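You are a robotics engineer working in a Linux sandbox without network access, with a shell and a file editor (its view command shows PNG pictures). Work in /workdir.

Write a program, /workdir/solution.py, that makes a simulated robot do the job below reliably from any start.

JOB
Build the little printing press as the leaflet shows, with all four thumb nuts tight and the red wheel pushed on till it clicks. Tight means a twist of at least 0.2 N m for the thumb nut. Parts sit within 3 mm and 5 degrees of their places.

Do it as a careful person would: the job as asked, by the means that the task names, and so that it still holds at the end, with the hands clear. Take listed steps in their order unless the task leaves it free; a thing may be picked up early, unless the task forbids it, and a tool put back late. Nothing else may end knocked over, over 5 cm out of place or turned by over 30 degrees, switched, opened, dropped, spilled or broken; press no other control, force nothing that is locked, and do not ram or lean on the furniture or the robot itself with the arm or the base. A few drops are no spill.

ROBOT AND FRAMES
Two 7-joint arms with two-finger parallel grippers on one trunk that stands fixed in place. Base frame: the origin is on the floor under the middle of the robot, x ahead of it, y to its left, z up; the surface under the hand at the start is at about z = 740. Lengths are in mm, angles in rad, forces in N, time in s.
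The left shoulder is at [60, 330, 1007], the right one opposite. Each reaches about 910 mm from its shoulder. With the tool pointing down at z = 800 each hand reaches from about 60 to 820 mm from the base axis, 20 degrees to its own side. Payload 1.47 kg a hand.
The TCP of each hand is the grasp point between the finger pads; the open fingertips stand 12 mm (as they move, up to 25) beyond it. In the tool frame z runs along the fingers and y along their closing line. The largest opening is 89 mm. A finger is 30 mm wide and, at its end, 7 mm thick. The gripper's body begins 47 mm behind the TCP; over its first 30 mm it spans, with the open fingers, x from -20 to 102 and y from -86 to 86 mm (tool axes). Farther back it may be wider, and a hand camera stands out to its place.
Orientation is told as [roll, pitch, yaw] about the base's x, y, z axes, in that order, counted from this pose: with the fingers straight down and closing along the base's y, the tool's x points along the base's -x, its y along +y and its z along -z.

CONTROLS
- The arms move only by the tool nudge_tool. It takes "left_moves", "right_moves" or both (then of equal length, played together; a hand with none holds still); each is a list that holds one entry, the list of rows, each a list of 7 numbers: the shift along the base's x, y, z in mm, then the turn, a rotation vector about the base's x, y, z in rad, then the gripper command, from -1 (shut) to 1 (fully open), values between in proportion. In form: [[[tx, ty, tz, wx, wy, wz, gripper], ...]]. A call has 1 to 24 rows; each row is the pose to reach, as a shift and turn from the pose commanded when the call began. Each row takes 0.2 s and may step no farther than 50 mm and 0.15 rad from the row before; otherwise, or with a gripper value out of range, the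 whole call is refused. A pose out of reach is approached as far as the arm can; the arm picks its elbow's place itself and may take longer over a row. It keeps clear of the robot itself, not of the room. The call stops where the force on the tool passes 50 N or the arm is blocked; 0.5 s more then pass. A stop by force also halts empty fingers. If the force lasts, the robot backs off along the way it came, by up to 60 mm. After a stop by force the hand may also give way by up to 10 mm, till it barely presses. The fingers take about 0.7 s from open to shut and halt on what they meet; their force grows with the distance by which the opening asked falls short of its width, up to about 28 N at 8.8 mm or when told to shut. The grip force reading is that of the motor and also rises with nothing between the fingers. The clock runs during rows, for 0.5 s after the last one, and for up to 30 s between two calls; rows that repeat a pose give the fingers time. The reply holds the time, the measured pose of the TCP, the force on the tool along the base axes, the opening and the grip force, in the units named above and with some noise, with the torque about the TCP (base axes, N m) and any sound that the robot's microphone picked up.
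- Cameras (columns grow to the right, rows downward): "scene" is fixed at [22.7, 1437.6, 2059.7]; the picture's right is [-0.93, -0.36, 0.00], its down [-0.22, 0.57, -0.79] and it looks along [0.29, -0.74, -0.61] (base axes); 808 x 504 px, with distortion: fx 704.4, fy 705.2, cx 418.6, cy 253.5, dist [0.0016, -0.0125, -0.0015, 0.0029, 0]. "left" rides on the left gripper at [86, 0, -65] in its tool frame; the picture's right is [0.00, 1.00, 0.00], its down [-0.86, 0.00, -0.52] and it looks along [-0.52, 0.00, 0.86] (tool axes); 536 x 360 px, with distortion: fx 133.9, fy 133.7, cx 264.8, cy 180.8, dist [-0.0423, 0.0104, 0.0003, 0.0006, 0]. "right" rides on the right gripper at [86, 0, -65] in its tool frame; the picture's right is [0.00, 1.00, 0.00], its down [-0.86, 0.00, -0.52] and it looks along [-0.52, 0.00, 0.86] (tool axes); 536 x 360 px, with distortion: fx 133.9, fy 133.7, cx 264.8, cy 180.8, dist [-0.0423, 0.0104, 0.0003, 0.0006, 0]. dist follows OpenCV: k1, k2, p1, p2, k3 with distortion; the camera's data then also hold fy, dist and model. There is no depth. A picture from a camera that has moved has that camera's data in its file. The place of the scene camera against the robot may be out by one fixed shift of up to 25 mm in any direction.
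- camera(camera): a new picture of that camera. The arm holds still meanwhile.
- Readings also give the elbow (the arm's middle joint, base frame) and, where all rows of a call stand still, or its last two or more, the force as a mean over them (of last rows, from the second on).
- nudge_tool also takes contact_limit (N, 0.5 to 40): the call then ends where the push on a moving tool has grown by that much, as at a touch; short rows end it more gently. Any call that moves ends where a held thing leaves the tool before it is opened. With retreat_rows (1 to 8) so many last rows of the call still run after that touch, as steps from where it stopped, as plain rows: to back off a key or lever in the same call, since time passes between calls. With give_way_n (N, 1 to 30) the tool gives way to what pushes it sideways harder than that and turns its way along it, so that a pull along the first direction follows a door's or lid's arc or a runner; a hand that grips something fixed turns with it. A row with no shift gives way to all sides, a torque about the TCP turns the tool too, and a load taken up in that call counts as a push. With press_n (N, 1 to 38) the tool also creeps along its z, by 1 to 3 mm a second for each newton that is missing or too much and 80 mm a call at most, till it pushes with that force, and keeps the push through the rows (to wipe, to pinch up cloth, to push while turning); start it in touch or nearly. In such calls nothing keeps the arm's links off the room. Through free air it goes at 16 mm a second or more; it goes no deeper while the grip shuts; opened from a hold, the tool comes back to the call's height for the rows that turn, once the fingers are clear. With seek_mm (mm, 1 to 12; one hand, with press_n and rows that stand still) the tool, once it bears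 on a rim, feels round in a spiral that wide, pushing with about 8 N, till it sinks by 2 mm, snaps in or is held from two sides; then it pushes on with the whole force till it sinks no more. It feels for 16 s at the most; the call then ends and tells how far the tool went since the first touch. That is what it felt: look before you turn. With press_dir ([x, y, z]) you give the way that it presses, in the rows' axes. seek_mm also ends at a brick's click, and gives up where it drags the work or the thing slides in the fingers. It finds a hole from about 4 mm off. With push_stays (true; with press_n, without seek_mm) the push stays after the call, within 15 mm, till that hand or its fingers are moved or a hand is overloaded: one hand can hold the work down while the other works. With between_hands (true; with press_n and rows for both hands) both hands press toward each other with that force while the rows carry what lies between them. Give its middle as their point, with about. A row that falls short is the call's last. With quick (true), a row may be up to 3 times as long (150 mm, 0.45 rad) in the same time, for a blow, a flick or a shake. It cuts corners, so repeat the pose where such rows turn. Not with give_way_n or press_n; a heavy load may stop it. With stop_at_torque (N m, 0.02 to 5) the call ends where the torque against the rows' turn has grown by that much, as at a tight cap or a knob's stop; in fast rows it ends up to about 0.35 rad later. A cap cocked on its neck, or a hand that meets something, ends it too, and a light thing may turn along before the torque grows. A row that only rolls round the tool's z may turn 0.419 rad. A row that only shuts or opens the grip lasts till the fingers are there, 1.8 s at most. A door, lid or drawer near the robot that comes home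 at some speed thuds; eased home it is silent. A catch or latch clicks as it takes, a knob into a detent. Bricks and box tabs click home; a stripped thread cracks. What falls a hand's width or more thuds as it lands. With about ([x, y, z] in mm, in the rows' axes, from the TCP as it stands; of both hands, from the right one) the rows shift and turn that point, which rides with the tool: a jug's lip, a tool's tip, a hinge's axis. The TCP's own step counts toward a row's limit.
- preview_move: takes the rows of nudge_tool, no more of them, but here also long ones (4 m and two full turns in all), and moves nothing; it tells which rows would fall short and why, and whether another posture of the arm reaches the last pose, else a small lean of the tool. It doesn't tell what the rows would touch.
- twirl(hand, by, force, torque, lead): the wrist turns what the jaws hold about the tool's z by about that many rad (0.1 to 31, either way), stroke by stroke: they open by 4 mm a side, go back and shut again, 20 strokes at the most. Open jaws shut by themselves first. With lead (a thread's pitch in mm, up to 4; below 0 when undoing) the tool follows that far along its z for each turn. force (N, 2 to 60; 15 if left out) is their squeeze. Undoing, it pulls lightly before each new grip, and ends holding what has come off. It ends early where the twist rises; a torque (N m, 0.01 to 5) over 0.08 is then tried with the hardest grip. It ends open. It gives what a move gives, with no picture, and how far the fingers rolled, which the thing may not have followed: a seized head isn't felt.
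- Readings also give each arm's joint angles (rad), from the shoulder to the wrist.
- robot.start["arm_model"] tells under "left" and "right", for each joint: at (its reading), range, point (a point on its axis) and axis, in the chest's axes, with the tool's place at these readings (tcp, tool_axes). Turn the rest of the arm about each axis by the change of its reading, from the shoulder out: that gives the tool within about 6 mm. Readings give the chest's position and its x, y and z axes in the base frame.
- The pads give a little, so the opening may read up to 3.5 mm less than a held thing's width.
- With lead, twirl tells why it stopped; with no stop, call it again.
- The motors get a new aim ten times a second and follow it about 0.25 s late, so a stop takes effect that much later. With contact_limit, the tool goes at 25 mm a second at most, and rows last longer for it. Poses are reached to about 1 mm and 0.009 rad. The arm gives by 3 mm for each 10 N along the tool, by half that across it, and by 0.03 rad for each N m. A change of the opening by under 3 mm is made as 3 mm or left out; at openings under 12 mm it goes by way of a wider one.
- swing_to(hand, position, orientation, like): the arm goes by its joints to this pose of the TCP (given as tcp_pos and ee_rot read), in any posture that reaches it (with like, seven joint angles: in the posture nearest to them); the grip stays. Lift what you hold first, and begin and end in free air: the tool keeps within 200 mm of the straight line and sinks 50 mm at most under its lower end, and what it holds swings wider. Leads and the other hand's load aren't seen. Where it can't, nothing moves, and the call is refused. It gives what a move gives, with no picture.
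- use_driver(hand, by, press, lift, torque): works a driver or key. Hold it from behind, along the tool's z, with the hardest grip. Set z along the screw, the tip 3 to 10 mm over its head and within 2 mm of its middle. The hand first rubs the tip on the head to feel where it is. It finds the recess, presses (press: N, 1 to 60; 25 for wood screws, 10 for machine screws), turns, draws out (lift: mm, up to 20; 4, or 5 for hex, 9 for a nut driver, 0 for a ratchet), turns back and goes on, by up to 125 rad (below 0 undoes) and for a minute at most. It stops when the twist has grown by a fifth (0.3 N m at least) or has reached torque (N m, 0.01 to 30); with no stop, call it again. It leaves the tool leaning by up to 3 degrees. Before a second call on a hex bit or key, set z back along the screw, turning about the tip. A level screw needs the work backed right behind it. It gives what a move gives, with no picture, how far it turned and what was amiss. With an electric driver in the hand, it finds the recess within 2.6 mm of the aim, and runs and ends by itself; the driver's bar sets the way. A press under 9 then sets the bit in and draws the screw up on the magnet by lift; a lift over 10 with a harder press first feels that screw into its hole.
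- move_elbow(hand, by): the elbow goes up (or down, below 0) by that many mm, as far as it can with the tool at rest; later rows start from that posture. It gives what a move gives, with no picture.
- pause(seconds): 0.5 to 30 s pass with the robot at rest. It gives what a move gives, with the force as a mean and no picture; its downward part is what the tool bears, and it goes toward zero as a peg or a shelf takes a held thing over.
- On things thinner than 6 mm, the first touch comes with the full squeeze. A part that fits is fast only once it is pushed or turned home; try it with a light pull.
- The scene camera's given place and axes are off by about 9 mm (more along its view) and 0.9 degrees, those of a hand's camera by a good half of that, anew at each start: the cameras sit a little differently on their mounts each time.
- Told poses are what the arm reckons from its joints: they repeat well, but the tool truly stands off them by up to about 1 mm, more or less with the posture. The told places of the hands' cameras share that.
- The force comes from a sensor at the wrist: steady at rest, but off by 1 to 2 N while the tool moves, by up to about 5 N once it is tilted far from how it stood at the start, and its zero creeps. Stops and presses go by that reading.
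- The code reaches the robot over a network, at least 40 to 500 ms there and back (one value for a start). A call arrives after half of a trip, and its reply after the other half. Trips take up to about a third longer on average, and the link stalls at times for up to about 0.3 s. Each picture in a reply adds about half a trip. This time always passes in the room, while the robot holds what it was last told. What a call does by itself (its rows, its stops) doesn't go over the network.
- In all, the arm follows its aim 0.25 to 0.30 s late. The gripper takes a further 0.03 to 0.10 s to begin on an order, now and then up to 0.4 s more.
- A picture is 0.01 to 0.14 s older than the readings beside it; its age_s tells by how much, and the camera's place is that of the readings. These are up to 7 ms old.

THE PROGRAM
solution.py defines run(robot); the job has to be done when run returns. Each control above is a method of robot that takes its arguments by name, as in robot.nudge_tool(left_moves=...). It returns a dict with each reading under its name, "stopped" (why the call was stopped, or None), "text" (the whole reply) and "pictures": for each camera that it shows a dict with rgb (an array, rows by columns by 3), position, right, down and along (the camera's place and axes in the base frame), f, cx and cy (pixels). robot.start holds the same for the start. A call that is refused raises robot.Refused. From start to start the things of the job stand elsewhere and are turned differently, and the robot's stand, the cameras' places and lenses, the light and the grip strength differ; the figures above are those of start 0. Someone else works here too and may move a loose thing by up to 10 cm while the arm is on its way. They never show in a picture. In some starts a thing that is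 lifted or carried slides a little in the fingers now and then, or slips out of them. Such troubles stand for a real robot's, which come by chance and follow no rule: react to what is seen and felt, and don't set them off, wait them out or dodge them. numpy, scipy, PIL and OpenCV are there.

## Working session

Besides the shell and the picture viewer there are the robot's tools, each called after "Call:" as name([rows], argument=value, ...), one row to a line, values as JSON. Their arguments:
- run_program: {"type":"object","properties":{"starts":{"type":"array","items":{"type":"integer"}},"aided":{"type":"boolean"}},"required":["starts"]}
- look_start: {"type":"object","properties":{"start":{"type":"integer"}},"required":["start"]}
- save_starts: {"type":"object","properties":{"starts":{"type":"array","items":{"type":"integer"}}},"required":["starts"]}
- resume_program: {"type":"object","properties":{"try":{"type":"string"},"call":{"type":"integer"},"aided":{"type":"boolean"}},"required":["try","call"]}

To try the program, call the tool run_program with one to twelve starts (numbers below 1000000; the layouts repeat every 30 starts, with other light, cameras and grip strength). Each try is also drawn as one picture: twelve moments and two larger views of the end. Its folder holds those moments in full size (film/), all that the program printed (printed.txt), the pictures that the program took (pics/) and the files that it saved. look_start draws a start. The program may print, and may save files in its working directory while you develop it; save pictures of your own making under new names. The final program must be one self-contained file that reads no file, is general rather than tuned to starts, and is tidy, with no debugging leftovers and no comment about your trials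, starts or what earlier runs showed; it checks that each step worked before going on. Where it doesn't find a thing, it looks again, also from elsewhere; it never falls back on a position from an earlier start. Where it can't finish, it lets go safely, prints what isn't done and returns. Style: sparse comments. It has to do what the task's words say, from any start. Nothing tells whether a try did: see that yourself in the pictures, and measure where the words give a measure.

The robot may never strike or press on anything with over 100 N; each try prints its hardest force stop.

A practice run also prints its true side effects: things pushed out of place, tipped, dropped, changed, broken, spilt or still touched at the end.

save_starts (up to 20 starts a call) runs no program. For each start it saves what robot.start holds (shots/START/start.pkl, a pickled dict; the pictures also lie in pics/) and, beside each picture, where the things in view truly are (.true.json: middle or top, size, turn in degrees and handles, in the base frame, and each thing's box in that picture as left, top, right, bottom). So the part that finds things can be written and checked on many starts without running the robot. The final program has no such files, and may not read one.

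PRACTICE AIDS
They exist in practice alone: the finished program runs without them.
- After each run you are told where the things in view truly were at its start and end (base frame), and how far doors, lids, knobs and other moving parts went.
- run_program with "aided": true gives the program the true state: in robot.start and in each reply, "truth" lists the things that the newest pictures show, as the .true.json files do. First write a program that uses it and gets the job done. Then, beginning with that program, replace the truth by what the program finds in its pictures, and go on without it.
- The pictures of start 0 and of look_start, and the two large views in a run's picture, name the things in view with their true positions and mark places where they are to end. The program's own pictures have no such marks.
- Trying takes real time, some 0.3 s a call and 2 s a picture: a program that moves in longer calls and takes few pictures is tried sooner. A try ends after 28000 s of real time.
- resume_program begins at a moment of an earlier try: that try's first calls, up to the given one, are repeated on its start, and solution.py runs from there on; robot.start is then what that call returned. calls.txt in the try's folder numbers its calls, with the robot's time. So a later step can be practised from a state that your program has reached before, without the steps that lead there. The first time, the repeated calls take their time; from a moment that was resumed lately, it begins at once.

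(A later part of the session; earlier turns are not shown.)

Call:
run_program(starts=[1134,1135,1136,1137,1138,1139,1140,1141,1142,1143,1144,1145])

```text
start 1134: the program ran to its end; ended at 1587 s after 576 calls; force stops 0; side effects: none; picture: runs/042_start1134/film.png
truly, at the start (base frame, mm): bronze bearing middle [468.0, -369.0, 750.0], turned 168.0 degrees; white bearing middle [639.0, -524.0, 753.0], turned 46.0 degrees; black bridge middle [546.0, -258.0, 753.0], turned 116.0 degrees; bronze bearing middle [463.0, -81.0, 750.0], turned 86.0 degrees; white bearing middle [581.0, -374.0, 753.0], turned 8.0 degrees; black bridge middle [483.0, -461.0, 753.0], turned 145.0 degrees; drive roller middle [650.0, 77.0, 766.0], turned -74.0 degrees; dark top roller middle [643.0, 153.0, 768.0], turned -74.0 degrees; orange guide roller middle [625.0, 217.0, 757.0], turned -74.0 degrees; orange guide roller middle [611.0, 265.0, 757.0], turned -74.0 degrees; brown press bed middle [794.0, -247.0, 761.0], turned -87.0 degrees; thumb nut middle [355.0, -12.0, 747.0], turned -135.0 degrees; thumb nut middle [533.0, -6.0, 747.0], turned 65.0 degrees; thumb nut middle [495.0, -136.0, 747.0], turned -32.0 degrees; thumb nut middle [368.0, 229.0, 747.0], turned 50.0 degrees; red hand wheel middle [787.0, 63.0, 798.0], turned -91.0 degrees
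truly, at the end (base frame, mm): bronze bearing middle [590.0, -150.0, 801.0], turned -90.0 degrees; black bridge middle [591.0, -151.0, 881.0], turned -90.0 degrees; white bearing middle [590.0, -150.0, 853.0], turned 90.0 degrees; black bridge middle [710.0, -150.0, 881.0], turned 90.0 degrees; drive roller middle [637.0, -151.0, 804.0], turned -90.0 degrees; dark top roller middle [651.0, -150.0, 848.0], turned 90.0 degrees; orange guide roller middle [651.0, -70.0, 813.0], turned -90.0 degrees; orange guide roller middle [650.0, -230.0, 813.0], turned -90.0 degrees; brown press bed middle [650.0, -152.0, 833.0], turned -90.0 degrees; thumb nut middle [590.0, -192.0, 883.0], turned -11.0 degrees; thumb nut middle [710.0, -192.0, 883.0], turned -82.0 degrees; thumb nut middle [590.0, -108.0, 883.0], turned 35.0 degrees; thumb nut middle [710.0, -108.0, 883.0], turned -43.0 degrees; red hand wheel middle [561.0, -151.0, 804.0], turned -90.0 degrees

start 1135: the program ran to its end; ended at 1904 s after 618 calls; force stops 0; side effects: none; picture: runs/042_start1135/film.png
truly, at the start (base frame, mm): bronze bearing middle [530.0, 61.0, 750.0], turned 152.0 degrees; white bearing middle [467.0, -337.0, 753.0], turned 99.0 degrees; black bridge middle [438.0, -145.0, 753.0], turned 63.0 degrees; bronze bearing middle [503.0, -256.0, 750.0], turned 90.0 degrees; white bearing middle [567.0, -456.0, 753.0], turned -60.0 degrees; black bridge middle [602.0, -270.0, 753.0], turned -103.0 degrees; drive roller middle [668.0, 200.0, 766.0], turned -92.0 degrees; dark top roller middle [685.0, 274.0, 768.0], turned -92.0 degrees; orange guide roller middle [688.0, 341.0, 757.0], turned -92.0 degrees; orange guide roller middle [690.0, 391.0, 757.0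], turned -92.0 degrees; brown press bed middle [736.0, -314.0, 767.0], turned -105.0 degrees; thumb nut middle [509.0, 290.0, 747.0], turned -99.0 degrees; thumb nut middle [536.0, -26.0, 747.0], turned -108.0 degrees; thumb nut middle [836.0, 262.0, 747.0], turned 97.0 degrees; thumb nut middle [510.0, 133.0, 747.0], turned 95.0 degrees; red hand wheel middle [804.0, 179.0, 798.0], turned -86.0 degrees
truly, at the end (base frame, mm): white bearing middle [710.0, 0.0, 853.0], turned 90.0 degrees; black bridge middle [710.0, -1.0, 881.0], turned -90.0 degrees; bronze bearing middle [590.0, 0.0, 801.0], turned 90.0 degrees; white bearing middle [590.0, 0.0, 853.0], turned -90.0 degrees; black bridge middle [591.0, 1.0, 881.0], turned 90.0 degrees; drive roller middle [637.0, 0.0, 804.0], turned -90.0 degrees; dark top roller middle [651.0, 0.0, 848.0], turned 90.0 degrees; orange guide roller middle [650.0, -80.0, 813.0], turned -90.0 degrees; orange guide roller middle [650.0, 80.0, 813.0], turned -90.0 degrees; brown press bed middle [651.0, 1.0, 833.0], turned -90.0 degrees; thumb nut middle [590.0, 42.0, 883.0], turned 90.0 degrees; thumb nut middle [710.0, -42.0, 883.0], turned -87.0 degrees; thumb nut middle [590.0, -42.0, 883.0], turned 142.0 degrees; thumb nut middle [710.0, 42.0, 883.0], turned 121.0 degrees; red hand wheel middle [561.0, -1.0, 804.0], turned -90.0 degrees

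start 1136: the program ran to its end; ended at 1544 s after 574 calls; force stops 0; side effects: none; picture: runs/042_start1136/film.png
truly, at the start (base frame, mm): bronze bearing middle [441.0, -367.0, 750.0], turned 156.0 degrees; white bearing middle [528.0, -127.0, 753.0], turned -142.0 degrees; black bridge middle [348.0, -357.0, 753.0], turned 37.0 degrees; white bearing middle [426.0, -270.0, 753.0], turned 69.0 degrees; black bridge middle [622.0, -642.0, 753.0], turned -72.0 degrees; drive roller middle [554.0, 66.0, 766.0], turned -108.0 degrees; dark top roller middle [591.0, 133.0, 768.0], turned -108.0 degrees; orange guide roller middle [611.0, 197.0, 757.0], turned -108.0 degrees; orange guide roller middle [627.0, 245.0, 757.0], turned -108.0 degrees; brown press bed middle [767.0, -406.0, 767.0], turned 114.0 degrees; thumb nut middle [558.0, -341.0, 747.0], turned 45.0 degrees; thumb nut middle [407.0, -167.0, 747.0], turned 108.0 degrees; thumb nut middle [538.0, -64.0, 747.0], turned 90.0 degrees; thumb nut middle [414.0, 189.0, 747.0], turned 74.0 degrees; red hand wheel middle [762.0, 43.0, 798.0], turned -111.0 degrees
truly, at the end (base frame, mm): bronze bearing middle [590.0, -150.0, 801.0], turned -90.0 degrees; white bearing middle [590.0, -150.0, 853.0], turned -90.0 degrees; black bridge middle [590.0, -149.0, 881.0], turned -90.0 degrees; black bridge middle [710.0, -150.0, 881.0], turned -90.0 degrees; drive roller middle [637.0, -150.0, 804.0], turned -90.0 degrees; dark top roller middle [651.0, -150.0, 848.0], turned 90.0 degrees; orange guide roller middle [651.0, -70.0, 813.0], turned 90.0 degrees; orange guide roller middle [650.0, -230.0, 813.0], turned 90.0 degrees; brown press bed middle [649.0, -149.0, 833.0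], turned 90.0 degrees; thumb nut middle [590.0, -108.0, 883.0], turned -176.0 degrees; thumb nut middle [710.0, -192.0, 883.0], turned -139.0 degrees; thumb nut middle [590.0, -192.0, 883.0], turned 126.0 degrees; thumb nut middle [710.0, -108.0, 883.0], turned -49.0 degrees; red hand wheel middle [561.0, -150.0, 804.0], turned -90.0 degrees

start 1137: the program ran to its end; ended at 618 s after 240 calls; force stops 0; side effects: none; picture: runs/042_start1137/film.png
truly, at the start (base frame, mm): bronze bearing middle [535.0, -93.0, 750.0], turned 49.0 degrees; white bearing middle [460.0, -436.0, 753.0], turned 123.0 degrees; black bridge middle [459.0, -15.0, 753.0], turned -150.0 degrees; bronze bearing middle [622.0, -288.0, 750.0], turned 117.0 degrees; white bearing middle [725.0, -286.0, 753.0], turned 133.0 degrees; black bridge middle [444.0, -277.0, 753.0], turned 11.0 degrees; drive roller middle [616.0, 148.0, 766.0], turned -116.0 degrees; dark top roller middle [662.0, 210.0, 768.0], turned -116.0 degrees; orange guide roller middle [691.0, 270.0, 757.0], turned -116.0 degrees; orange guide roller middle [713.0, 315.0, 757.0], turned -116.0 degrees; brown press bed middle [729.0, -450.0, 767.0], turned -46.0 degrees; thumb nut middle [469.0, -114.0, 747.0], turned -43.0 degrees; thumb nut middle [412.0, -133.0, 747.0], turned -112.0 degrees; thumb nut middle [554.0, 53.0, 747.0], turned 0.0 degrees; thumb nut middle [541.0, 257.0, 747.0], turned 105.0 degrees; red hand wheel middle [765.0, 11.0, 798.0], turned -79.0 degrees
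truly, at the end (base frame, mm): bronze bearing middle [710.0, -100.0, 801.0], turned 90.0 degrees; white bearing middle [460.0, -436.0, 753.0], turned 123.0 degrees; black bridge middle [459.0, -15.0, 753.0], turned -150.0 degrees; bronze bearing middle [640.0, -146.0, 789.0], turned 3.0 degrees; white bearing middle [725.0, -286.0, 753.0], turned 133.0 degrees; black bridge middle [444.0, -277.0, 753.0], turned 11.0 degrees; drive roller middle [616.0, 148.0, 766.0], turned -116.0 degrees; dark top roller middle [662.0, 210.0, 768.0], turned -116.0 degrees; orange guide roller middle [691.0, 270.0, 757.0], turned -116.0 degrees; orange guide roller middle [713.0, 315.0, 757.0], turned -116.0 degrees; brown press bed middle [729.0, -450.0, 767.0], turned -46.0 degrees; thumb nut middle [469.0, -114.0, 747.0], turned -43.0 degrees; thumb nut middle [412.0, -133.0, 747.0], turned -112.0 degrees; thumb nut middle [554.0, 53.0, 747.0], turned 0.0 degrees; thumb nut middle [541.0, 257.0, 747.0], turned 105.0 degrees; red hand wheel middle [765.0, 11.0, 798.0], turned -79.0 degrees
Not finished: no bronze bearing was found.
Not done: bronze bearing 2, drive roller 1, guide roller 1, guide roller 2, bed 1, top roller 1, white bearing 1, white bearing 2, bridge 1, bridge 2, thumb nut 1, thumb nut 2, thumb nut 3, thumb nut 4, wheel 1

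start 1138: the program ran to its end; ended at 1876 s after 703 calls; force stops 0; side effects: none; picture: runs/042_start1138/film.png
truly, at the start (base frame, mm): white bearing middle [532.0, -519.0, 753.0], turned 52.0 degrees; black bridge middle [354.0, -409.0, 753.0], turned -78.0 degrees; bronze bearing middle [624.0, -594.0, 750.0], turned 152.0 degrees; white bearing middle [635.0, -664.0, 753.0], turned 7.0 degrees; black bridge middle [630.0, -431.0, 753.0], turned 39.0 degrees; drive roller middle [658.0, 9.0, 766.0], turned -95.0 degrees; dark top roller middle [678.0, 83.0, 768.0], turned -95.0 degrees; orange guide roller middle [684.0, 150.0, 757.0], turned -95.0 degrees; orange guide roller middle [688.0, 199.0, 757.0], turned -95.0 degrees; brown press bed middle [855.0, -515.0, 764.0], turned -176.0 degrees; thumb nut middle [412.0, -85.0, 747.0], turned -70.0 degrees; thumb nut middle [496.0, 34.0, 747.0], turned 56.0 degrees; thumb nut middle [828.0, 116.0, 747.0], turned 33.0 degrees; thumb nut middle [520.0, 269.0, 747.0], turned 51.0 degrees; red hand wheel middle [804.0, -27.0, 798.0], turned -102.0 degrees
truly, at the end (base frame, mm): white bearing middle [710.0, -200.0, 853.0], turned 90.0 degrees; black bridge middle [590.0, -200.0, 881.0], turned -90.0 degrees; bronze bearing middle [590.0, -200.0, 801.0], turned -90.0 degrees; white bearing middle [590.0, -200.0, 853.0], turned 90.0 degrees; black bridge middle [711.0, -200.0, 881.0], turned 90.0 degrees; drive roller middle [637.0, -200.0, 804.0], turned -90.0 degrees; dark top roller middle [650.0, -200.0, 848.0], turned -90.0 degrees; orange guide roller middle [650.0, -280.0, 813.0], turned 90.0 degrees; orange guide roller middle [651.0, -120.0, 813.0], turned 90.0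 degrees; brown press bed middle [650.0, -200.0, 833.0], turned -90.0 degrees; thumb nut middle [710.0, -158.0, 883.0], turned 59.0 degrees; thumb nut middle [710.0, -242.0, 883.0], turned -99.0 degrees; thumb nut middle [590.0, -242.0, 883.0], turned -43.0 degrees; thumb nut middle [590.0, -158.0, 883.0], turned -94.0 degrees; red hand wheel middle [561.0, -200.0, 804.0], turned -90.0 degrees

start 1139: the program ran to its end; ended at 1562 s after 570 calls; force stops 0; side effects: none; picture: runs/042_start1139/film.png
truly, at the start (base frame, mm): bronze bearing middle [475.0, -298.0, 750.0], turned 9.0 degrees; white bearing middle [552.0, -422.0, 753.0], turned 135.0 degrees; black bridge middle [507.0, -84.0, 753.0], turned -50.0 degrees; bronze bearing middle [614.0, -229.0, 750.0], turned -28.0 degrees; white bearing middle [409.0, -86.0, 753.0], turned -100.0 degrees; black bridge middle [574.0, -522.0, 753.0], turned 156.0 degrees; drive roller middle [633.0, 148.0, 766.0], turned -87.0 degrees; dark top roller middle [643.0, 224.0, 768.0], turned -87.0 degrees; orange guide roller middle [640.0, 291.0, 757.0], turned -87.0 degrees; orange guide roller middle [637.0, 340.0, 757.0], turned -87.0 degrees; brown press bed middle [774.0, -212.0, 761.0], turned -104.0 degrees; thumb nut middle [448.0, 369.0, 747.0], turned -42.0 degrees; thumb nut middle [473.0, 17.0, 747.0], turned 4.0 degrees; thumb nut middle [653.0, 473.0, 747.0], turned 102.0 degrees; thumb nut middle [536.0, 9.0, 747.0], turned 54.0 degrees; red hand wheel middle [804.0, 188.0, 798.0], turned -72.0 degrees
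truly, at the end (base frame, mm): bronze bearing middle [590.0, -50.0, 801.0], turned 90.0 degrees; white bearing middle [710.0, -50.0, 853.0], turned 90.0 degrees; black bridge middle [590.0, -50.0, 881.0], turned -90.0 degrees; white bearing middle [590.0, -50.0, 853.0], turned -90.0 degrees; black bridge middle [710.0, -51.0, 881.0], turned 90.0 degrees; drive roller middle [637.0, -50.0, 804.0], turned -90.0 degrees; dark top roller middle [651.0, -50.0, 848.0], turned -90.0 degrees; orange guide roller middle [650.0, -130.0, 813.0], turned -90.0 degrees; orange guide roller middle [650.0, 31.0, 813.0], turned 90.0 degrees; brown press bed middle [650.0, -49.0, 833.0], turned -90.0 degrees; thumb nut middle [590.0, -92.0, 883.0], turned 123.0 degrees; thumb nut middle [710.0, -8.0, 883.0], turned 49.0 degrees; thumb nut middle [590.0, -8.0, 883.0], turned -72.0 degrees; thumb nut middle [710.0, -92.0, 883.0], turned 30.0 degrees; red hand wheel middle [561.0, -50.0, 804.0], turned -90.0 degrees

start 1140: the program ran to its end; ended at 1995 s after 668 calls; force stops 0; side effects: none; picture: runs/042_start1140/film.png
truly, at the start (base frame, mm): bronze bearing middle [452.0, -98.0, 750.0], turned 0.0 degrees; white bearing middle [373.0, -361.0, 753.0], turned -21.0 degrees; black bridge middle [473.0, -328.0, 753.0], turned -170.0 degrees; bronze bearing middle [805.0, -235.0, 750.0], turned -43.0 degrees; white bearing middle [567.0, -285.0, 753.0], turned 48.0 degrees; black bridge middle [497.0, -472.0, 753.0], turned -180.0 degrees; drive roller middle [652.0, 122.0, 766.0], turned -74.0 degrees; dark top roller middle [645.0, 198.0, 768.0], turned -74.0 degrees; orange guide roller middle [627.0, 263.0, 757.0], turned -74.0 degrees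; orange guide roller middle [613.0, 311.0, 757.0], turned -74.0 degrees; brown press bed middle [710.0, -420.0, 767.0], turned -85.0 degrees; thumb nut middle [485.0, -221.0, 747.0], turned 1.0 degrees; thumb nut middle [533.0, -145.0, 747.0], turned 125.0 degrees; thumb nut middle [782.0, 279.0, 747.0], turned -135.0 degrees; red hand wheel middle [816.0, -13.0, 798.0], turned -76.0 degrees
truly, at the end (base frame, mm): white bearing middle [710.0, -100.0, 853.0], turned -90.0 degrees; black bridge middle [590.0, -99.0, 881.0], turned -90.0 degrees; bronze bearing middle [590.0, -100.0, 801.0], turned 90.0 degrees; white bearing middle [590.0, -100.0, 853.0], turned -90.0 degrees; black bridge middle [710.0, -100.0, 881.0], turned -90.0 degrees; drive roller middle [637.0, -100.0, 804.0], turned -90.0 degrees; dark top roller middle [651.0, -100.0, 848.0], turned 90.0 degrees; orange guide roller middle [650.0, -180.0, 813.0], turned 90.0 degrees; orange guide roller middle [650.0, -20.0, 813.0], turned 90.0 degrees; brown press bed middle [651.0, -99.0, 833.0], turned -90.0 degrees; thumb nut middle [710.0, -58.0, 883.0], turned 5.0 degrees; thumb nut middle [710.0, -142.0, 883.0], turned 106.0 degrees; thumb nut middle [590.0, -142.0, 883.0], turned -1.0 degrees; thumb nut middle [590.0, -58.0, 883.0], turned 53.0 degrees; red hand wheel middle [561.0, -100.0, 804.0], turned -90.0 degrees

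start 1141: the program ran to its end; ended at 2055 s after 690 calls; force stops 0; side effects: none; picture: runs/042_start1141/film.png
truly, at the start (base frame, mm): bronze bearing middle [447.0, -208.0, 750.0], turned 69.0 degrees; white bearing middle [791.0, -156.0, 753.0], turned -148.0 degrees; black bridge middle [392.0, -324.0, 753.0], turned -103.0 degrees; bronze bearing middle [765.0, -335.0, 750.0], turned 96.0 degrees; white bearing middle [517.0, -457.0, 753.0], turned -74.0 degrees; black bridge middle [436.0, -523.0, 753.0], turned -34.0 degrees; drive roller middle [645.0, 53.0, 766.0], turned -97.0 degrees; dark top roller middle [669.0, 126.0, 768.0], turned -97.0 degrees; orange guide roller middle [677.0, 192.0, 757.0], turned -97.0 degrees; orange guide roller middle [684.0, 242.0, 757.0], turned -97.0 degrees; brown press bed middle [747.0, -503.0, 767.0], turned -82.0 degrees; thumb nut middle [518.0, -133.0, 747.0], turned -49.0 degrees; thumb nut middle [408.0, 107.0, 747.0], turned 10.0 degrees; thumb nut middle [466.0, 255.0, 747.0], turned -16.0 degrees; red hand wheel middle [805.0, 56.0, 798.0], turned -67.0 degrees
truly, at the end (base frame, mm): black bridge middle [710.0, -150.0, 881.0], turned -90.0 degrees; bronze bearing middle [590.0, -150.0, 801.0], turned 90.0 degrees; white bearing middle [590.0, -150.0, 853.0], turned -90.0 degrees; black bridge middle [590.0, -150.0, 881.0], turned 90.0 degrees; drive roller middle [637.0, -150.0, 804.0], turned -90.0 degrees; dark top roller middle [651.0, -150.0, 848.0], turned -90.0 degrees; orange guide roller middle [651.0, -70.0, 813.0], turned 90.0 degrees; orange guide roller middle [651.0, -230.0, 813.0], turned 90.0 degrees; brown press bed middle [650.0, -151.0, 833.0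], turned -90.0 degrees; thumb nut middle [590.0, -108.0, 883.0], turned 171.0 degrees; thumb nut middle [710.0, -192.0, 883.0], turned -15.0 degrees; thumb nut middle [710.0, -108.0, 883.0], turned 108.0 degrees; thumb nut middle [590.0, -192.0, 883.0], turned 16.0 degrees; red hand wheel middle [561.0, -150.0, 804.0], turned -90.0 degrees; bed rest middle [696.0, -484.0, 748.0], turned -60.0 degrees

start 1142: the program ran to its end; ended at 1558 s after 557 calls; force stops 0; side effects: none; picture: runs/042_start1142/film.png
truly, at the start (base frame, mm): bronze bearing middle [514.0, -191.0, 750.0], turned -131.0 degrees; white bearing middle [798.0, -296.0, 753.0], turned 67.0 degrees; black bridge middle [428.0, -290.0, 753.0], turned 1.0 degrees; bronze bearing middle [375.0, -375.0, 750.0], turned 70.0 degrees; white bearing middle [515.0, -469.0, 753.0], turned 98.0 degrees; black bridge middle [504.0, -560.0, 753.0], turned -43.0 degrees; drive roller middle [673.0, 19.0, 766.0], turned -95.0 degrees; dark top roller middle [693.0, 92.0, 768.0], turned -95.0 degrees; orange guide roller middle [698.0, 159.0, 757.0], turned -95.0 degrees; orange guide roller middle [702.0, 209.0, 757.0], turned -95.0 degrees; brown press bed middle [730.0, -489.0, 767.0], turned -85.0 degrees; thumb nut middle [482.0, -115.0, 747.0], turned 118.0 degrees; thumb nut middle [387.0, -14.0, 747.0], turned 138.0 degrees; thumb nut middle [449.0, 111.0, 747.0], turned -174.0 degrees; thumb nut middle [434.0, 203.0, 747.0], turned 80.0 degrees; red hand wheel middle [804.0, -29.0, 798.0], turned -93.0 degrees
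truly, at the end (base frame, mm): white bearing middle [710.0, -200.0, 853.0], turned -90.0 degrees; black bridge middle [710.0, -199.0, 881.0], turned 90.0 degrees; bronze bearing middle [590.0, -200.0, 801.0], turned 90.0 degrees; white bearing middle [590.0, -200.0, 853.0], turned 90.0 degrees; black bridge middle [590.0, -200.0, 881.0], turned 90.0 degrees; dark top roller middle [651.0, -200.0, 848.0], turned -90.0 degrees; orange guide roller middle [650.0, -120.0, 813.0], turned 90.0 degrees; orange guide roller middle [650.0, -280.0, 813.0], turned -90.0 degrees; brown press bed middle [650.0, -199.0, 833.0], turned -90.0 degrees; thumb nut middle [590.0, -158.0, 883.0], turned -102.0 degrees; thumb nut middle [710.0, -158.0, 883.0], turned -81.0 degrees; thumb nut middle [710.0, -242.0, 883.0], turned 33.0 degrees; thumb nut middle [590.0, -242.0, 883.0], turned -85.0 degrees; red hand wheel middle [561.0, -199.0, 804.0], turned -90.0 degrees; bed rest middle [700.0, -521.0, 748.0], turned -84.0 degrees

start 1143: the program ran to its end; ended at 1677 s after 600 calls; force stops 0; side effects: none; picture: runs/042_start1143/film.png
truly, at the start (base frame, mm): bronze bearing middle [542.0, -218.0, 750.0], turned -16.0 degrees; white bearing middle [533.0, -322.0, 753.0], turned 101.0 degrees; black bridge middle [459.0, -202.0, 753.0], turned 136.0 degrees; bronze bearing middle [400.0, -35.0, 750.0], turned 135.0 degrees; white bearing middle [345.0, -299.0, 753.0], turned 137.0 degrees; black bridge middle [537.0, -475.0, 753.0], turned -96.0 degrees; drive roller middle [653.0, 111.0, 766.0], turned -96.0 degrees; dark top roller middle [675.0, 185.0, 768.0], turned -96.0 degrees; orange guide roller middle [682.0, 251.0, 757.0], turned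 -96.0 degrees; orange guide roller middle [687.0, 301.0, 757.0], turned -96.0 degrees; brown press bed middle [692.0, -329.0, 765.0], turned -168.0 degrees; thumb nut middle [786.0, -109.0, 747.0], turned 160.0 degrees; thumb nut middle [484.0, 28.0, 747.0], turned 85.0 degrees; thumb nut middle [449.0, -114.0, 747.0], turned 141.0 degrees; thumb nut middle [475.0, 109.0, 747.0], turned 60.0 degrees; red hand wheel middle [813.0, 112.0, 798.0], turned -72.0 degrees
truly, at the end (base frame, mm): bronze bearing middle [590.0, -100.0, 801.0], turned -90.0 degrees; white bearing middle [710.0, -100.0, 853.0], turned -90.0 degrees; black bridge middle [589.0, -99.0, 881.0], turned 90.0 degrees; white bearing middle [590.0, -100.0, 853.0], turned -90.0 degrees; black bridge middle [710.0, -99.0, 881.0], turned -90.0 degrees; drive roller middle [637.0, -100.0, 804.0], turned -90.0 degrees; dark top roller middle [650.0, -99.0, 848.0], turned 90.0 degrees; orange guide roller middle [651.0, -20.0, 813.0], turned 90.0 degrees; orange guide roller middle [650.0, -180.0, 813.0], turned 90.0 degrees; brown press bed middle [650.0, -99.0, 833.0], turned 90.0 degrees; thumb nut middle [590.0, -58.0, 883.0], turned 45.0 degrees; thumb nut middle [710.0, -58.0, 883.0], turned -12.0 degrees; thumb nut middle [590.0, -142.0, 883.0], turned -103.0 degrees; thumb nut middle [710.0, -142.0, 883.0], turned -175.0 degrees; red hand wheel middle [561.0, -100.0, 804.0], turned -90.0 degrees

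start 1144: the program ran to its end; ended at 1745 s after 594 calls; force stops 0; side effects: none; picture: runs/042_start1144/film.png
truly, at the start (base frame, mm): bronze bearing middle [414.0, -7.0, 750.0], turned -87.0 degrees; black bridge middle [432.0, -319.0, 753.0], turned 94.0 degrees; bronze bearing middle [460.0, -34.0, 750.0], turned -64.0 degrees; white bearing middle [539.0, -257.0, 753.0], turned -122.0 degrees; black bridge middle [591.0, -201.0, 753.0], turned -92.0 degrees; drive roller middle [646.0, 185.0, 766.0], turned -75.0 degrees; dark top roller middle [640.0, 261.0, 768.0], turned -75.0 degrees; orange guide roller middle [622.0, 326.0, 757.0], turned -75.0 degrees; orange guide roller middle [609.0, 374.0, 757.0], turned -75.0 degrees; brown press bed middle [728.0, -261.0, 767.0], turned -89.0 degrees; thumb nut middle [783.0, 423.0, 747.0], turned 155.0 degrees; thumb nut middle [519.0, 55.0, 747.0], turned -87.0 degrees; thumb nut middle [502.0, 248.0, 747.0], turned 60.0 degrees; thumb nut middle [446.0, 199.0, 747.0], turned 48.0 degrees; red hand wheel middle [794.0, 79.0, 798.0], turned -93.0 degrees; roller rest middle [636.0, 276.0, 748.0], turned -75.0 degrees
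truly, at the end (base frame, mm): bronze bearing middle [590.0, 0.0, 801.0], turned -90.0 degrees; white bearing middle [590.0, 0.0, 853.0], turned 90.0 degrees; black bridge middle [590.0, 1.0, 881.0], turned 90.0 degrees; white bearing middle [710.0, 0.0, 853.0], turned 90.0 degrees; black bridge middle [711.0, 1.0, 881.0], turned -90.0 degrees; drive roller middle [637.0, 0.0, 804.0], turned -90.0 degrees; dark top roller middle [651.0, 0.0, 848.0], turned 90.0 degrees; orange guide roller middle [649.0, -80.0, 813.0], turned -90.0 degrees; orange guide roller middle [650.0, 80.0, 813.0], turned -90.0 degrees; brown press bed middle [650.0, 0.0, 833.0], turned -90.0 degrees; thumb nut middle [590.0, -42.0, 883.0], turned 163.0 degrees; thumb nut middle [590.0, 42.0, 883.0], turned 18.0 degrees; thumb nut middle [710.0, -42.0, 883.0], turned 33.0 degrees; thumb nut middle [710.0, 42.0, 883.0], turned 84.0 degrees; red hand wheel middle [561.0, 0.0, 804.0], turned -90.0 degrees; roller rest middle [636.0, 276.0, 748.0], turned -75.0 degrees

start 1145: the program ran to its end; ended at 1659 s after 617 calls; force stops 0; side effects: none; picture: runs/042_start1145/film.png
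truly, at the start (base frame, mm): bronze bearing middle [446.0, -203.0, 750.0], turned -134.0 degrees; white bearing middle [445.0, -476.0, 753.0], turned -100.0 degrees; black bridge middle [668.0, -622.0, 753.0], turned 124.0 degrees; bronze bearing middle [512.0, -288.0, 750.0], turned -3.0 degrees; white bearing middle [502.0, -462.0, 753.0], turned -20.0 degrees; black bridge middle [602.0, -369.0, 753.0], turned -116.0 degrees; drive roller middle [642.0, 69.0, 766.0], turned -105.0 degrees; dark top roller middle [674.0, 138.0, 768.0], turned -105.0 degrees; orange guide roller middle [692.0, 203.0, 757.0], turned -105.0 degrees; orange guide roller middle [705.0, 251.0, 757.0], turned -105.0 degrees; brown press bed middle [747.0, -423.0, 767.0], turned -104.0 degrees; thumb nut middle [483.0, 119.0, 747.0], turned 42.0 degrees; thumb nut middle [524.0, -193.0, 747.0], turned 84.0 degrees; thumb nut middle [414.0, -60.0, 747.0], turned -4.0 degrees; red hand wheel middle [833.0, 67.0, 798.0], turned -80.0 degrees; roller rest middle [678.0, 153.0, 748.0], turned -105.0 degrees
truly, at the end (base frame, mm): bronze bearing middle [590.0, -150.0, 801.0], turned -90.0 degrees; white bearing middle [590.0, -150.0, 853.0], turned -90.0 degrees; black bridge middle [710.0, -150.0, 881.0], turned 90.0 degrees; black bridge middle [590.0, -149.0, 881.0], turned 90.0 degrees; drive roller middle [637.0, -150.0, 804.0], turned -90.0 degrees; dark top roller middle [650.0, -150.0, 848.0], turned -90.0 degrees; orange guide roller middle [650.0, -230.0, 813.0], turned 90.0 degrees; orange guide roller middle [649.0, -70.0, 813.0], turned -90.0 degrees; brown press bed middle [651.0, -151.0, 833.0], turned -90.0 degrees; thumb nut middle [710.0, -108.0, 883.0], turned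 -95.0 degrees; thumb nut middle [710.0, -192.0, 883.0], turned -178.0 degrees; thumb nut middle [590.0, -192.0, 883.0], turned 66.0 degrees; thumb nut middle [590.0, -108.0, 883.0], turned 129.0 degrees; red hand wheel middle [561.0, -150.0, 804.0], turned -90.0 degrees
```

```bash
cd /workdir/dev; cat > s.sh <<'E'
python summ.py $1 | grep -v truth-est | grep -E "^==|!!|stops|force on|drag|tighten calls|Error" | sed 's/Trouble the //; s/mount //' | cut -c1-110 | awk '/^==/{n=0} n++<12'
E
sh s.sh 042
```

```text
== 042_start1134  576   1587 end; cpu 52 MB 257
  240 bridge 0: !! bridge is not where it was
  tighten calls [60, 39, 47, 42]
== 042_start1135  618   1903 end; cpu 52 MB 264
  287 bridge 1: !! bridge slipped
  tighten calls [43, 46, 40, 54]
== 042_start1136  574   1544 end; cpu 60 MB 280
  tighten calls [42, 43, 41, 44]
== 042_start1137  240    618 end; cpu 163 MB 306
  34 bronze bearing 0: !! bronze bearing slipped
  237 bronze bearing 1: !! Stuck no bronze bearing was found
  tighten calls []
== 042_start1138  703   1875 end; cpu 63 MB 271
  110 bronze bearing 1: !! bronze bearing slipped
  185 guide roller 1: !! guide roller slipped
  275 bed 0: 16 stops
  tighten calls [39, 42, 62, 47]
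== 042_start1139  570   1562 end; cpu 47 MB 272
  tighten calls [59, 47, 38, 44]
== 042_start1140  668   1995 end; cpu 94 MB 255
  75 bronze bearing 0: !! bronze bearing was missed
  tighten calls [86, 40, 39, 44]
== 042_start1141  690   2055 end; cpu 63 MB 257
  35 : !! thumb nut slipped
  68 bronze bearing 0: !! bronze bearing slipped
  214 bed 0: 10 stops
  251 white bearing 0: !! white bearing slipped
  337 bridge 0: !! bridge slipped
  338 bridge 0: !! bridge slipped
  tighten calls [39, 44, 49, 51]
== 042_start1142  557   1558 end; cpu 60 MB 272
  tighten calls [41, 37, 36, 40]
== 042_start1143  600   1677 end; cpu 71 MB 256
  tighten calls [43, 43, 42, 46]
== 042_start1144  594   1745 end; cpu 54 MB 265
  76 bronze bearing 1: !! bronze bearing slipped
  tighten calls [43, 43, 52, 40]
== 042_start1145  617   1659 end; cpu 60 MB 255
  169 bed 0: 6 stops
  tighten calls [42, 53, 46, 45]
```

```bash
cd /workdir/dev; ls; ls ../runs | tail -15; wc -l src/*.py; cat t_w.py; cat dv.py
```

```text
b1.py
b2.py
base.py
build.py
bundle.py
cal.pkl
cal2_0.pkl
cal2_1.pkl
col.pkl
dv.py
e1.py
ed.py
feat.pkl
find0.pkl
find1.pkl
fitdev.py
frame0.pkl
frames_coarse.pkl
geo.py
lab0.pkl
lab1.pkl
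labs
m_frame.py
m_frames.py
m_grip.py
m_parts.py
m_wheel.py
mont.py
o0.txt
o1.txt
s.sh
shots.py
sim.py
src
src_old1
src_old2
src_old3
src_old4
src_old5
src_old6
src_old7
state_239.pkl
sub.py
summ.py
t1.py
t2.py
t3.py
t4.py
t5.py
t_1.py
t_10.py
t_11.py
t_17.py
t_2.py
t_3.py
t_4.py
t_5.py
t_6.py
t_7.py
t_8.py
t_9.py
t_a.py
t_cal.py
t_cal2.py
t_chain.py
t_clear.py
t_col.py
t_d.py
t_dbg.py
t_drop.py
t_feas.py
t_feas2.py
t_feat.py
t_feat2.py
t_find.py
t_find2.py
t_fl.py
t_fr.py
t_g.py
t_hid.py
t_ik.py
t_l.py
t_lab.py
t_lab2.py
t_lay.py
t_leaf.py
t_leaf2.py
t_leaf3.py
t_leaf4.py
t_leaf5.py
t_leaf6.py
t_map.py
t_mark.py
t_model.py
t_n2.py
t_near.py
t_p.py
t_plan.py
t_plot.py
t_r.py
t_rest.py
t_rk.py
t_s.py
t_sl.py
t_sl2.py
t_sup.py
t_v.py
t_w.py
t_why.py
t_x.py
t_y.py
t_z.py
train.py
train2.py
truthworld.py
u1.py
u2.py
u3.py
v1.py
v2.py
v3.py
x1.py
x2.py
x3.py
x4.py
x5.py
x6.py
x_drop.py
x_prec.py
x_survey.py
x_survey2.py
xlib.py
xlog.py
xres.py
041_start1131
041_start1132
041_start1133
042_start1134
042_start1135
042_start1136
042_start1137
042_start1138
042_start1139
042_start1140
042_start1141
042_start1142
042_start1143
042_start1144
042_start1145
    83 src/a_math.py
    86 src/b_solid.py
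   195 src/c_parts.py
   238 src/d_arm.py
    28 src/e0_colours.py
   211 src/e_eye.py
   198 src/f_find.py
   152 src/g_plan.py
   206 src/h_rig.py
   676 src/i_job.py
  2073 total
from dv import *
def views_of(run,lo,hi,mounts):
    V=[]
    for f in sorted(glob.glob(f'/workdir/runs/{run}/shot_*.pkl')):
        n=int(f.split('shot_')[1][:4])
        if lo<=n<=hi:
            v=shot(f); v.arm.mount=mounts[HANDS.index(v.arm.hand)]; V.append(v)
    return V
if __name__=='__main__':
    B=state('026_start79/state_0029'); V=views_of('026_start79',0,29,[a.mount for a in B.arms])
    others=[(FRAME,B.F),(BACKDROP,B.F)]+[(t.solid,t.T) for t in B.things if t.kind in BOLD_FIRST[:6]]
    masks={v:v.uncovered(others) for v in V}
    for p in itertools.islice(peaks('white',B.area(B.F[:2,3],690)+13*EZ,20,V,masks.values()),8):
        f=identify(WHITE,p,V,masks,others,False)
        print(p,f.T[:3,3].round(),'sup %.2f col %.2f px %d mark %.2f bare %.2f'%(f.support,f.colour,f.pixels,f.mark,bareness(WHITE.solid,f.T,f.views,others)),round(BACKDROP.distances(apply(inv(B.F),p[None]))[0]))
    ims=[]
    for c in ((872,-204,753),(550,-488,753)):
        for v in sorted(V,key=lambda v:-v.density(np.array([c],float))[0])[:2]: ims.append(crop(v,c,220,330))
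    cv2.imwrite('/workdir/pics/a.png',np.hstack(ims)[...,::-1])
import sys,glob,pickle,time,json
for f in sorted(glob.glob('/workdir/dev/src/*.py')): exec(compile(open(f).read(),f,'exec'))
from shots import sheet,gam
np.set_printoptions(suppress=True,linewidth=200,precision=2)
class FakeRig: pass
def dataset(run):
    rig=FakeRig(); arms={}; views=[]; truth={}
    for f in sorted(glob.glob(f'/workdir/runs/{run}/shot_*.pkl')):
        d=pickle.load(open(f,'rb')); rig.reading=d; h=list(d['pictures'])[0]
        if h not in arms: arms[h]=Arm(rig,h)
        v=View(d['pictures'][h],arms[h]); v.name=f.split('shot_')[1][:-4]; views.append(v)
        for t in d.get('truth',[]): truth[(t['name'],tuple(t['centre']))]=t
    return arms,views,list(truth.values())
def overlay(v,items,size=500,pad=8,others=()):
    E=[v.edges(S,inv(v.T)@T,others) for S,T in items]; uv=np.vstack([e[1] for e in E]); o=np.concatenate([e[4] for e in E])
    if not len(uv): return np.zeros((10,10,3),np.uint8)
    x0,y0=np.maximum(uv.min(0)-pad,0).astype(int); x1,y1=(uv.max(0)+pad).astype(int)
    sub=(v.rgb[y0:y1,x0:x1]*255).astype(np.uint8); z=size/max(sub.shape[:2])
    im=gam(cv2.resize(sub,None,fx=z,fy=z,interpolation=cv2.INTER_CUBIC))
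    for p,a in zip(uv,o): cv2.circle(im,tuple(np.round(((p-[x0,y0]+.5)*z-.5)*16).astype(int).tolist()),14,(255,0,0) if a else (0,255,255),-1,cv2.LINE_AA,4)
    return im[::-1,::-1].copy()
NAMES={'bronze bearing':'bronze bearing','drive roller':'drive roller','orange guide roller':'guide roller','brown press bed':'bed','dark top roller':'top roller','white bearing':'white bearing','black bridge':'bridge','thumb nut':'thumb nut','red hand wheel':'wheel'}
KIND={k.name:k for k in KINDS}; SOL={k.name:k.solid for k in KINDS}
def true_pose(t):
    k=NAMES[t['name']]; S=SOL[k]; R=rot(EZ*np.radians(t['yaw']+90))
    return k,pose(np.array(t['centre'])-R@S.middle,R)
def crop(v,c,size,n=520,g=0.7,items=(),others=()):
    eye=v.T[:3,3]; d=unit(np.array(c,float)-eye); ex=-v.T[:3,0]; ex=unit(ex-d*(ex@d)); ey=np.cross(d,ex)
    a=np.linspace(-size/2,size/2,n); P=np.array(c)+a[None,:,None]*ex+a[:,None,None]*ey
    uv=v.project(apply(inv(v.T),P)).astype(np.float32)
    im=gam((np.clip(cv2.remap(v.rgb,uv[...,0],uv[...,1],cv2.INTER_CUBIC),0,1)*255).astype(np.uint8),g)
    for S,T in items:
        e=v.edges(S,inv(v.T)@T,others); r=apply(T,e[0])-eye; r=r/(r@d)[:,None]*np.linalg.norm(np.array(c)-eye)
        for p,o in zip(np.c_[r@ex,r@ey]/size*(n-1)+(n-1)/2,e[4]): cv2.circle(im,tuple(np.round(p*16).astype(int).tolist()),14,(255,0,0) if o else (0,255,255),-1,cv2.LINE_AA,4)
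    return im
def shot(f):
    f=glob.glob(f if f.startswith('/') else f'/workdir/runs/{f}*')[0]
    d=pickle.load(open(f,'rb')); rig=FakeRig(); rig.reading=d; h=list(d['pictures'])[0]; a=Arm(rig,h); a.mount=d['mount']
    v=View(d['pictures'][h],a); v.d=d; v.name=f.split('shot_')[1][:-4]; return v
def scene(f):
    """A Builder as it stood at a saved shot, and the view."""
    f=glob.glob(f'/workdir/runs/{f}*')[0]; d=pickle.load(open(f,'rb'))
    bot=FakeRig(); bot.start=d; bot.Refused=KeyError; B=Builder(bot); B.leaflet=d.get('leaflet',flat(210,-60,0)); B.F=d['F']; h=list(d['pictures'])[0]
    for n,T,seat in d['things']: t=Thing(KIND[n],T); t.seat=seat; B.things.append(t)
    a=B.arms[HANDS.index(h)]; a.mount=d['mount']
    if d.get('load'):
        n,hold,w=d['load']; c=B.loose(KIND[n]); a.load=t=c[d.get('index',0)]; t.hold,t.width=hold,w
    v=View(d['pictures'][h],a); v.d=d; return B,a,v
def state(f,reading=None):
    d=pickle.load(open(sorted(glob.glob(f'/workdir/runs/{f}*'))[0],'rb')); bot=FakeRig(); bot.start=d.get('reading',reading); bot.Refused=KeyError; B=Builder(bot); B.leaflet=d.get('leaflet',flat(210,-60,0)); B.F=d['F']
    for n,T,seat in d['things']: t=Thing(KIND[n],T); t.seat=seat; B.things.append(t)
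    B.rests=[(KIND[n].rest,T) for n,T in d['rests']]; B.slots=[(KIND[n],T) for n,T in d['slots']]; B.open=[(KIND[n],s) for n,s in d['open']]
    for a,m,g in zip(B.arms,d['mounts'],d['asked']): a.mount=m; a.asked=g
    B.busy=d['busy'] and B.arms[HANDS.index(d['busy'])]
    return B
```

```bash
cd /workdir/dev; cat src/h_rig.py
```

```text
# ---------------------------------------------------------------- moving and looking about the table

class Rig:
    """The robot and what it knows of the table."""

    def __init__(self, robot):
        self.robot, self.reading = robot, dict(robot.start)
        self.arms = [Arm(self, hand) for hand in HANDS]
        self.F, self.things, self.rests, self.busy = None, [], [], None
        self.lost, self.letdowns, self.slots, self.clicked, self.leaflet = [], [], [], False, flat(200, -60, 0)

    def call(self, name, **arguments):
        try:
            reply = getattr(self.robot, name)(**arguments)
        except self.robot.Refused as refusal:
            raise Trouble(f"the robot refused: {refusal}")
        self.reading.update(reply)
        snap, click, pop = (str(reply.get("heard")).rfind(sound) for sound in ("snap", "click", "pop"))
        if max(snap, click, pop) >= 0:
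            self.clicked = max(snap, click) > pop
        return reply

    def look(self, arm):
        return View(self.call("camera", camera=arm.hand)["pictures"][arm.hand], arm)

    def loose(self, kind):
        return [t for t in self.things if t.kind is kind and t.seat is None]

    def solids(self, *but):
        fixed = [(FRAME, self.F), (LEAFLET, self.F @ self.leaflet), (STORES, self.F)]
        return fixed + [(t.solid, t.T) for t in self.things if t not in but]

    def obstacles(self, *but):
        return self.solids(*but) + self.rests if self.F is not None else []

    def parking(self, arm):
        return tool_pose(vec(360, 470 * arm.side, 1030, 0, 0, 1.57 * arm.side))

    def park(self):
        if self.busy:
            self.travel(self.busy, self.parking(self.busy), hold=0)
        self.busy = None

    def travel(self, arm, goal, gap=None, hold=2):
        """Goes through free air to `goal`: straight where the arm stays well placed, else by its joints, high up."""
        if self.busy is not arm:
            self.park()
        self.busy, load = arm, arm.load
        hand, obstacles = gripper(round(arm.gap if gap is None else gap))[0], self.obstacles(load)
        if gap is not None and abs(gap - arm.asked) > 2:
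            if clearance([(hand, arm.T)], obstacles, 6) < 6:
                self.travel(arm, tool_pose(arm.raised(stance(arm.T), 970)), hold=0)
            arm.jaws(gap)

        def room(T):
            return clearance([(hand, T)] + ([(load.solid, T @ load.hold)] if load else []), obstacles, 14)

        route = arm.route(arm.T, arm.q, goal, room, obstacles)
        upright = arm.upright(goal)
        if route is None or upright is not None and np.abs(route[1] - upright)[:6].max() > (1.0 if load else 0.6):
            here, there = (tool_pose(arm.raised(stance(T), 1030)) for T in (arm.T, goal))
            start = arm.upright(there)
            if start is not None and arm.route(there, start, goal, room, obstacles):
                straight = [np.r_[here[:3, 3], 0, 0, stance(here)[5] + turn] for turn in (0, 0.8, -0.8, 1.6, -1.6)]
                tops = [here] + [tool_pose(arm.raised(s, 0)) for s in straight]
                up = next(filter(None, (arm.route(arm.T, arm.q, top, room, obstacles) for top in tops)), None)
                if not (arm.drive(up[0], room) if up else arm.creep(*map(tool_pose, arm.climb(stance(arm.T), 1030)), limit=10) < 20):
                    arm.shunned.append(goal)
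                    raise Trouble("the arm was stopped on its way up")
                if not arm.swing(there) and arm.swing(self.parking(arm)):
                    arm.swing(there)
                route = arm.route(arm.T, arm.q, goal, room, obstacles)
        if route is None or not arm.drive(route[0] + [goal] * max(hold, not route[0]), room):
            arm.shunned.append(goal)
            raise Trouble("the arm was stopped on its way" if route else "there is no free way")

    def tour(self, arm, stances):
        """Pictures from those of these stances that the arm gets to."""
        for s in stances:
            try:
                self.travel(arm, tool_pose(arm.raised(vec(*s), 0)), None if arm.load else OPEN)
            except Trouble:
                continue
            yield self.look(arm)

    def round_trip(self, arm, shift=0):
        (x, y), s = self.F[:2, 3] + shift, arm.side
        return list(self.tour(arm, [
            (520, y + 330 * s, 990, 0, 0, 0.7 * s), (x - 20, y + 10 * s, 935, 0, 0, (0.45 if y * s < 230 else 0.9) * s),
            (x - 10, y, 935, 0, 0, 1.57 * s), (x + 20, y, 935, 0, -0.4, 3.14 * s),
            (x + 30, y + 280 * s, 960, 0, -0.5, 3.14 * s), (450, y + 230 * s, 960, 0, -0.5, 3.14 * s)]))

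    def survey(self):
        """Finds the frame, sets the hand cameras right by it, and finds the parts."""
        views = [View(self.reading["pictures"][arm.hand], arm) for arm in self.arms]
        for arm in self.arms:
            arm.swing(self.parking(arm))
        self.F = find_frame(views)
        for arm, y in itertools.product(self.arms, (0, 250)):
            if self.F is None:
                self.F = find_frame(list(self.tour(arm, [(480, y * arm.side, 1100, 0, 0, a * arm.side) for a in (0.7, 1.57)])))
        if self.F is None:
            raise Trouble("the frame was not found")
        views, fits = [], []
        for arm in self.arms:
            own = self.round_trip(arm)
            if len(own) < 3:
                raise Trouble("the frame can't be looked at")
            F, _ = calibrate(own, self.F, (14, 10, 8, 6, 4, 3))
            F, support = calibrate(own, F, (2, 1.5, 1.5))
            views += own
            fits.append((support - 0.002 * np.linalg.norm(F[:3, 3] - arm.shoulder), F))
        self.F = max(fits, key=lambda fit: fit[0])[1]
        self.leaflet = find_leaflet(self.F, views)
        for kind in BOLD_FIRST:
            for find in discover(kind, len(kind.seats), views, self.solids(), self.area(self.F[:2, 3], 690), False):
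                self.things.append(Thing(kind, find.T))
                if kind.rest:
                    self.rests.append((kind.rest, flat(*find.T[:2, 3], TABLE, heading(find.T))))
                    self.slots.append((kind, find.T))

    def area(self, place, half):
        x, y = place
        return table_grid(3.0, TABLE, (max(x - half, BRINK), min(x + half, self.F[0, 3] + 290)), (y - half, y + half))

    def floors(self, kind):
        """Grids over the frame's base and the bed, where a dropped part may lie, and the robot's stand, where a nut may roll."""
        tops = [(self.F, 39, 125)] + [(t.T, 6, 92) for t in self.things if t.kind is BED]
        stand = [table_grid(3.0, TABLE, (40, BRINK + 10), (-420, 420))] * (kind is NUT)
        return [apply(T, table_grid(3.0, z, (-42, 43), (-y, y))) for T, z, y in tops] + stand

    def missing(self, kind):
        return len(kind.seats) - sum(t.kind is kind for t in self.things)

    def forget(self, thing, in_vain=False):
        self.things.remove(thing)
        self.lost.append(thing.middle[:2])
        if in_vain:
            self.letdowns.append(thing)

    def candidates(self, kind, wanted, views, grid):
        """The likeliest parts of this kind, leaving out places where it has often been sought in vain."""
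        vain = [t.middle for t in self.letdowns if t.kind is kind]
        finds = discover(kind, wanted + len(vain) // 3, views, self.solids(), grid, True)
        for floor in self.floors(kind) if sum(find.mark > 0.28 for find in finds) < wanted else ():
            finds += [find for find in discover(kind, 1, views, self.solids(), floor, True) if find.mark > 0.25 and find.pixels > 200]
        things = [Thing(kind, find.T) for find in sorted(finds, key=lambda find: -find.mark)]
        return [t for t in things if sum(np.linalg.norm(t.middle - place) < 40 for place in vain) < 3][:wanted]

    def vantages(self, arm, place):
        (x, y), s, z = place, arm.side, 1000 if arm.load else 920
        return [arm.raised(vec(*v), 0) for v in (
            (x, y, z, 0, 0, 1.57 * s), (x - 70, y + 60 * s, z, 0, 0, 0.7 * s), (x - 20, y - 70 * s, z, 0, -0.2, 2.6 * s),
            (x + 20, y, z + 40, 0, -0.4, 3.14 * s), (x - 60, y, z + 60, 0, 0, 0.3 * s), (x - 20, y, z, 0, -0.4, -1.57 * s))]

    def view_of(self, thing, arm, tool, gap=None):
        """A picture of a loose part from this tool pose or, if it is hidden from there, from a better one."""
        others = self.solids(thing, arm.load)
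        share = showing(thing, tool, others)
        if share < 0.5:
            shares = [(min(showing(thing, tool_pose(s), others), 0.8), s) for s in self.vantages(arm, thing.middle[:2])]
            for view in self.tour(arm, [s for better, s in sorted(shares, key=lambda pair: -pair[0]) if better > share + 0.15]):
                return view
        self.travel(arm, tool, gap)
        return self.look(arm)

    def search_near(self, place):
        """Looks from three sides at a place where something is amiss, and finds anew the parts that have moved."""
        cramped = {a: sum(a.upright(tool_pose(s)) is not None for s in self.vantages(a, place)) < 3 for a in self.arms}
        arm = min(self.arms, key=lambda a: (cramped[a], abs(place[1] - a.shoulder[1]) - 150 * (a is self.busy)))
        views = list(itertools.islice(self.tour(arm, self.vantages(arm, place)), 3))
        if len(views) < 2:
            return
        for thing in [t for t in self.things if t.seat is None and np.linalg.norm(t.middle[:2] - place) < 200]:
            find = Find(thing.kind, thing.T, views, self.solids(thing), 0.3)
            if find.pixels > 150 and find.mark < 0.1:
                self.things.remove(thing)
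        for kind in filter(self.missing, BOLD_FIRST):
            for thing in self.candidates(kind, self.missing(kind), views, self.area(place, 300)):
                self.things.append(thing)
                if np.linalg.norm(thing.middle[:2] - place) > 150:
                    self.forget(thing)

    def follow_up(self):
        """Looks at the places where parts were lost or glimpsed."""
        for _ in range(6):
            if self.lost and any(map(self.missing, KINDS)):
                self.search_near(self.lost.pop(0))
        self.lost.clear()

    def search(self, kinds):
        """Looks all over the table for the missing parts of these kinds; False if some stay missing."""
        for shift in (vec(0, 0), vec(60, -110), vec(-80, 110), vec(-150, -200)):
            if any(map(self.missing, kinds)):
                views = [view for arm in sorted(self.arms, key=lambda a: a is not self.busy) for view in self.round_trip(arm, shift)]
                for kind in filter(self.missing, kinds):
                    things = self.candidates(kind, self.missing(kind) + 1, views, self.area(self.F[:2, 3], 750))
                    self.lost += [thing.middle[:2] for thing in things]
                if shift[0] > 0:
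                    self.lost += [vec(BRINK, y) for y in (130, -130)]
                self.follow_up()
                if shift[0] > 0:
                    self.letdowns.clear()
        return not any(map(self.missing, kinds))
```

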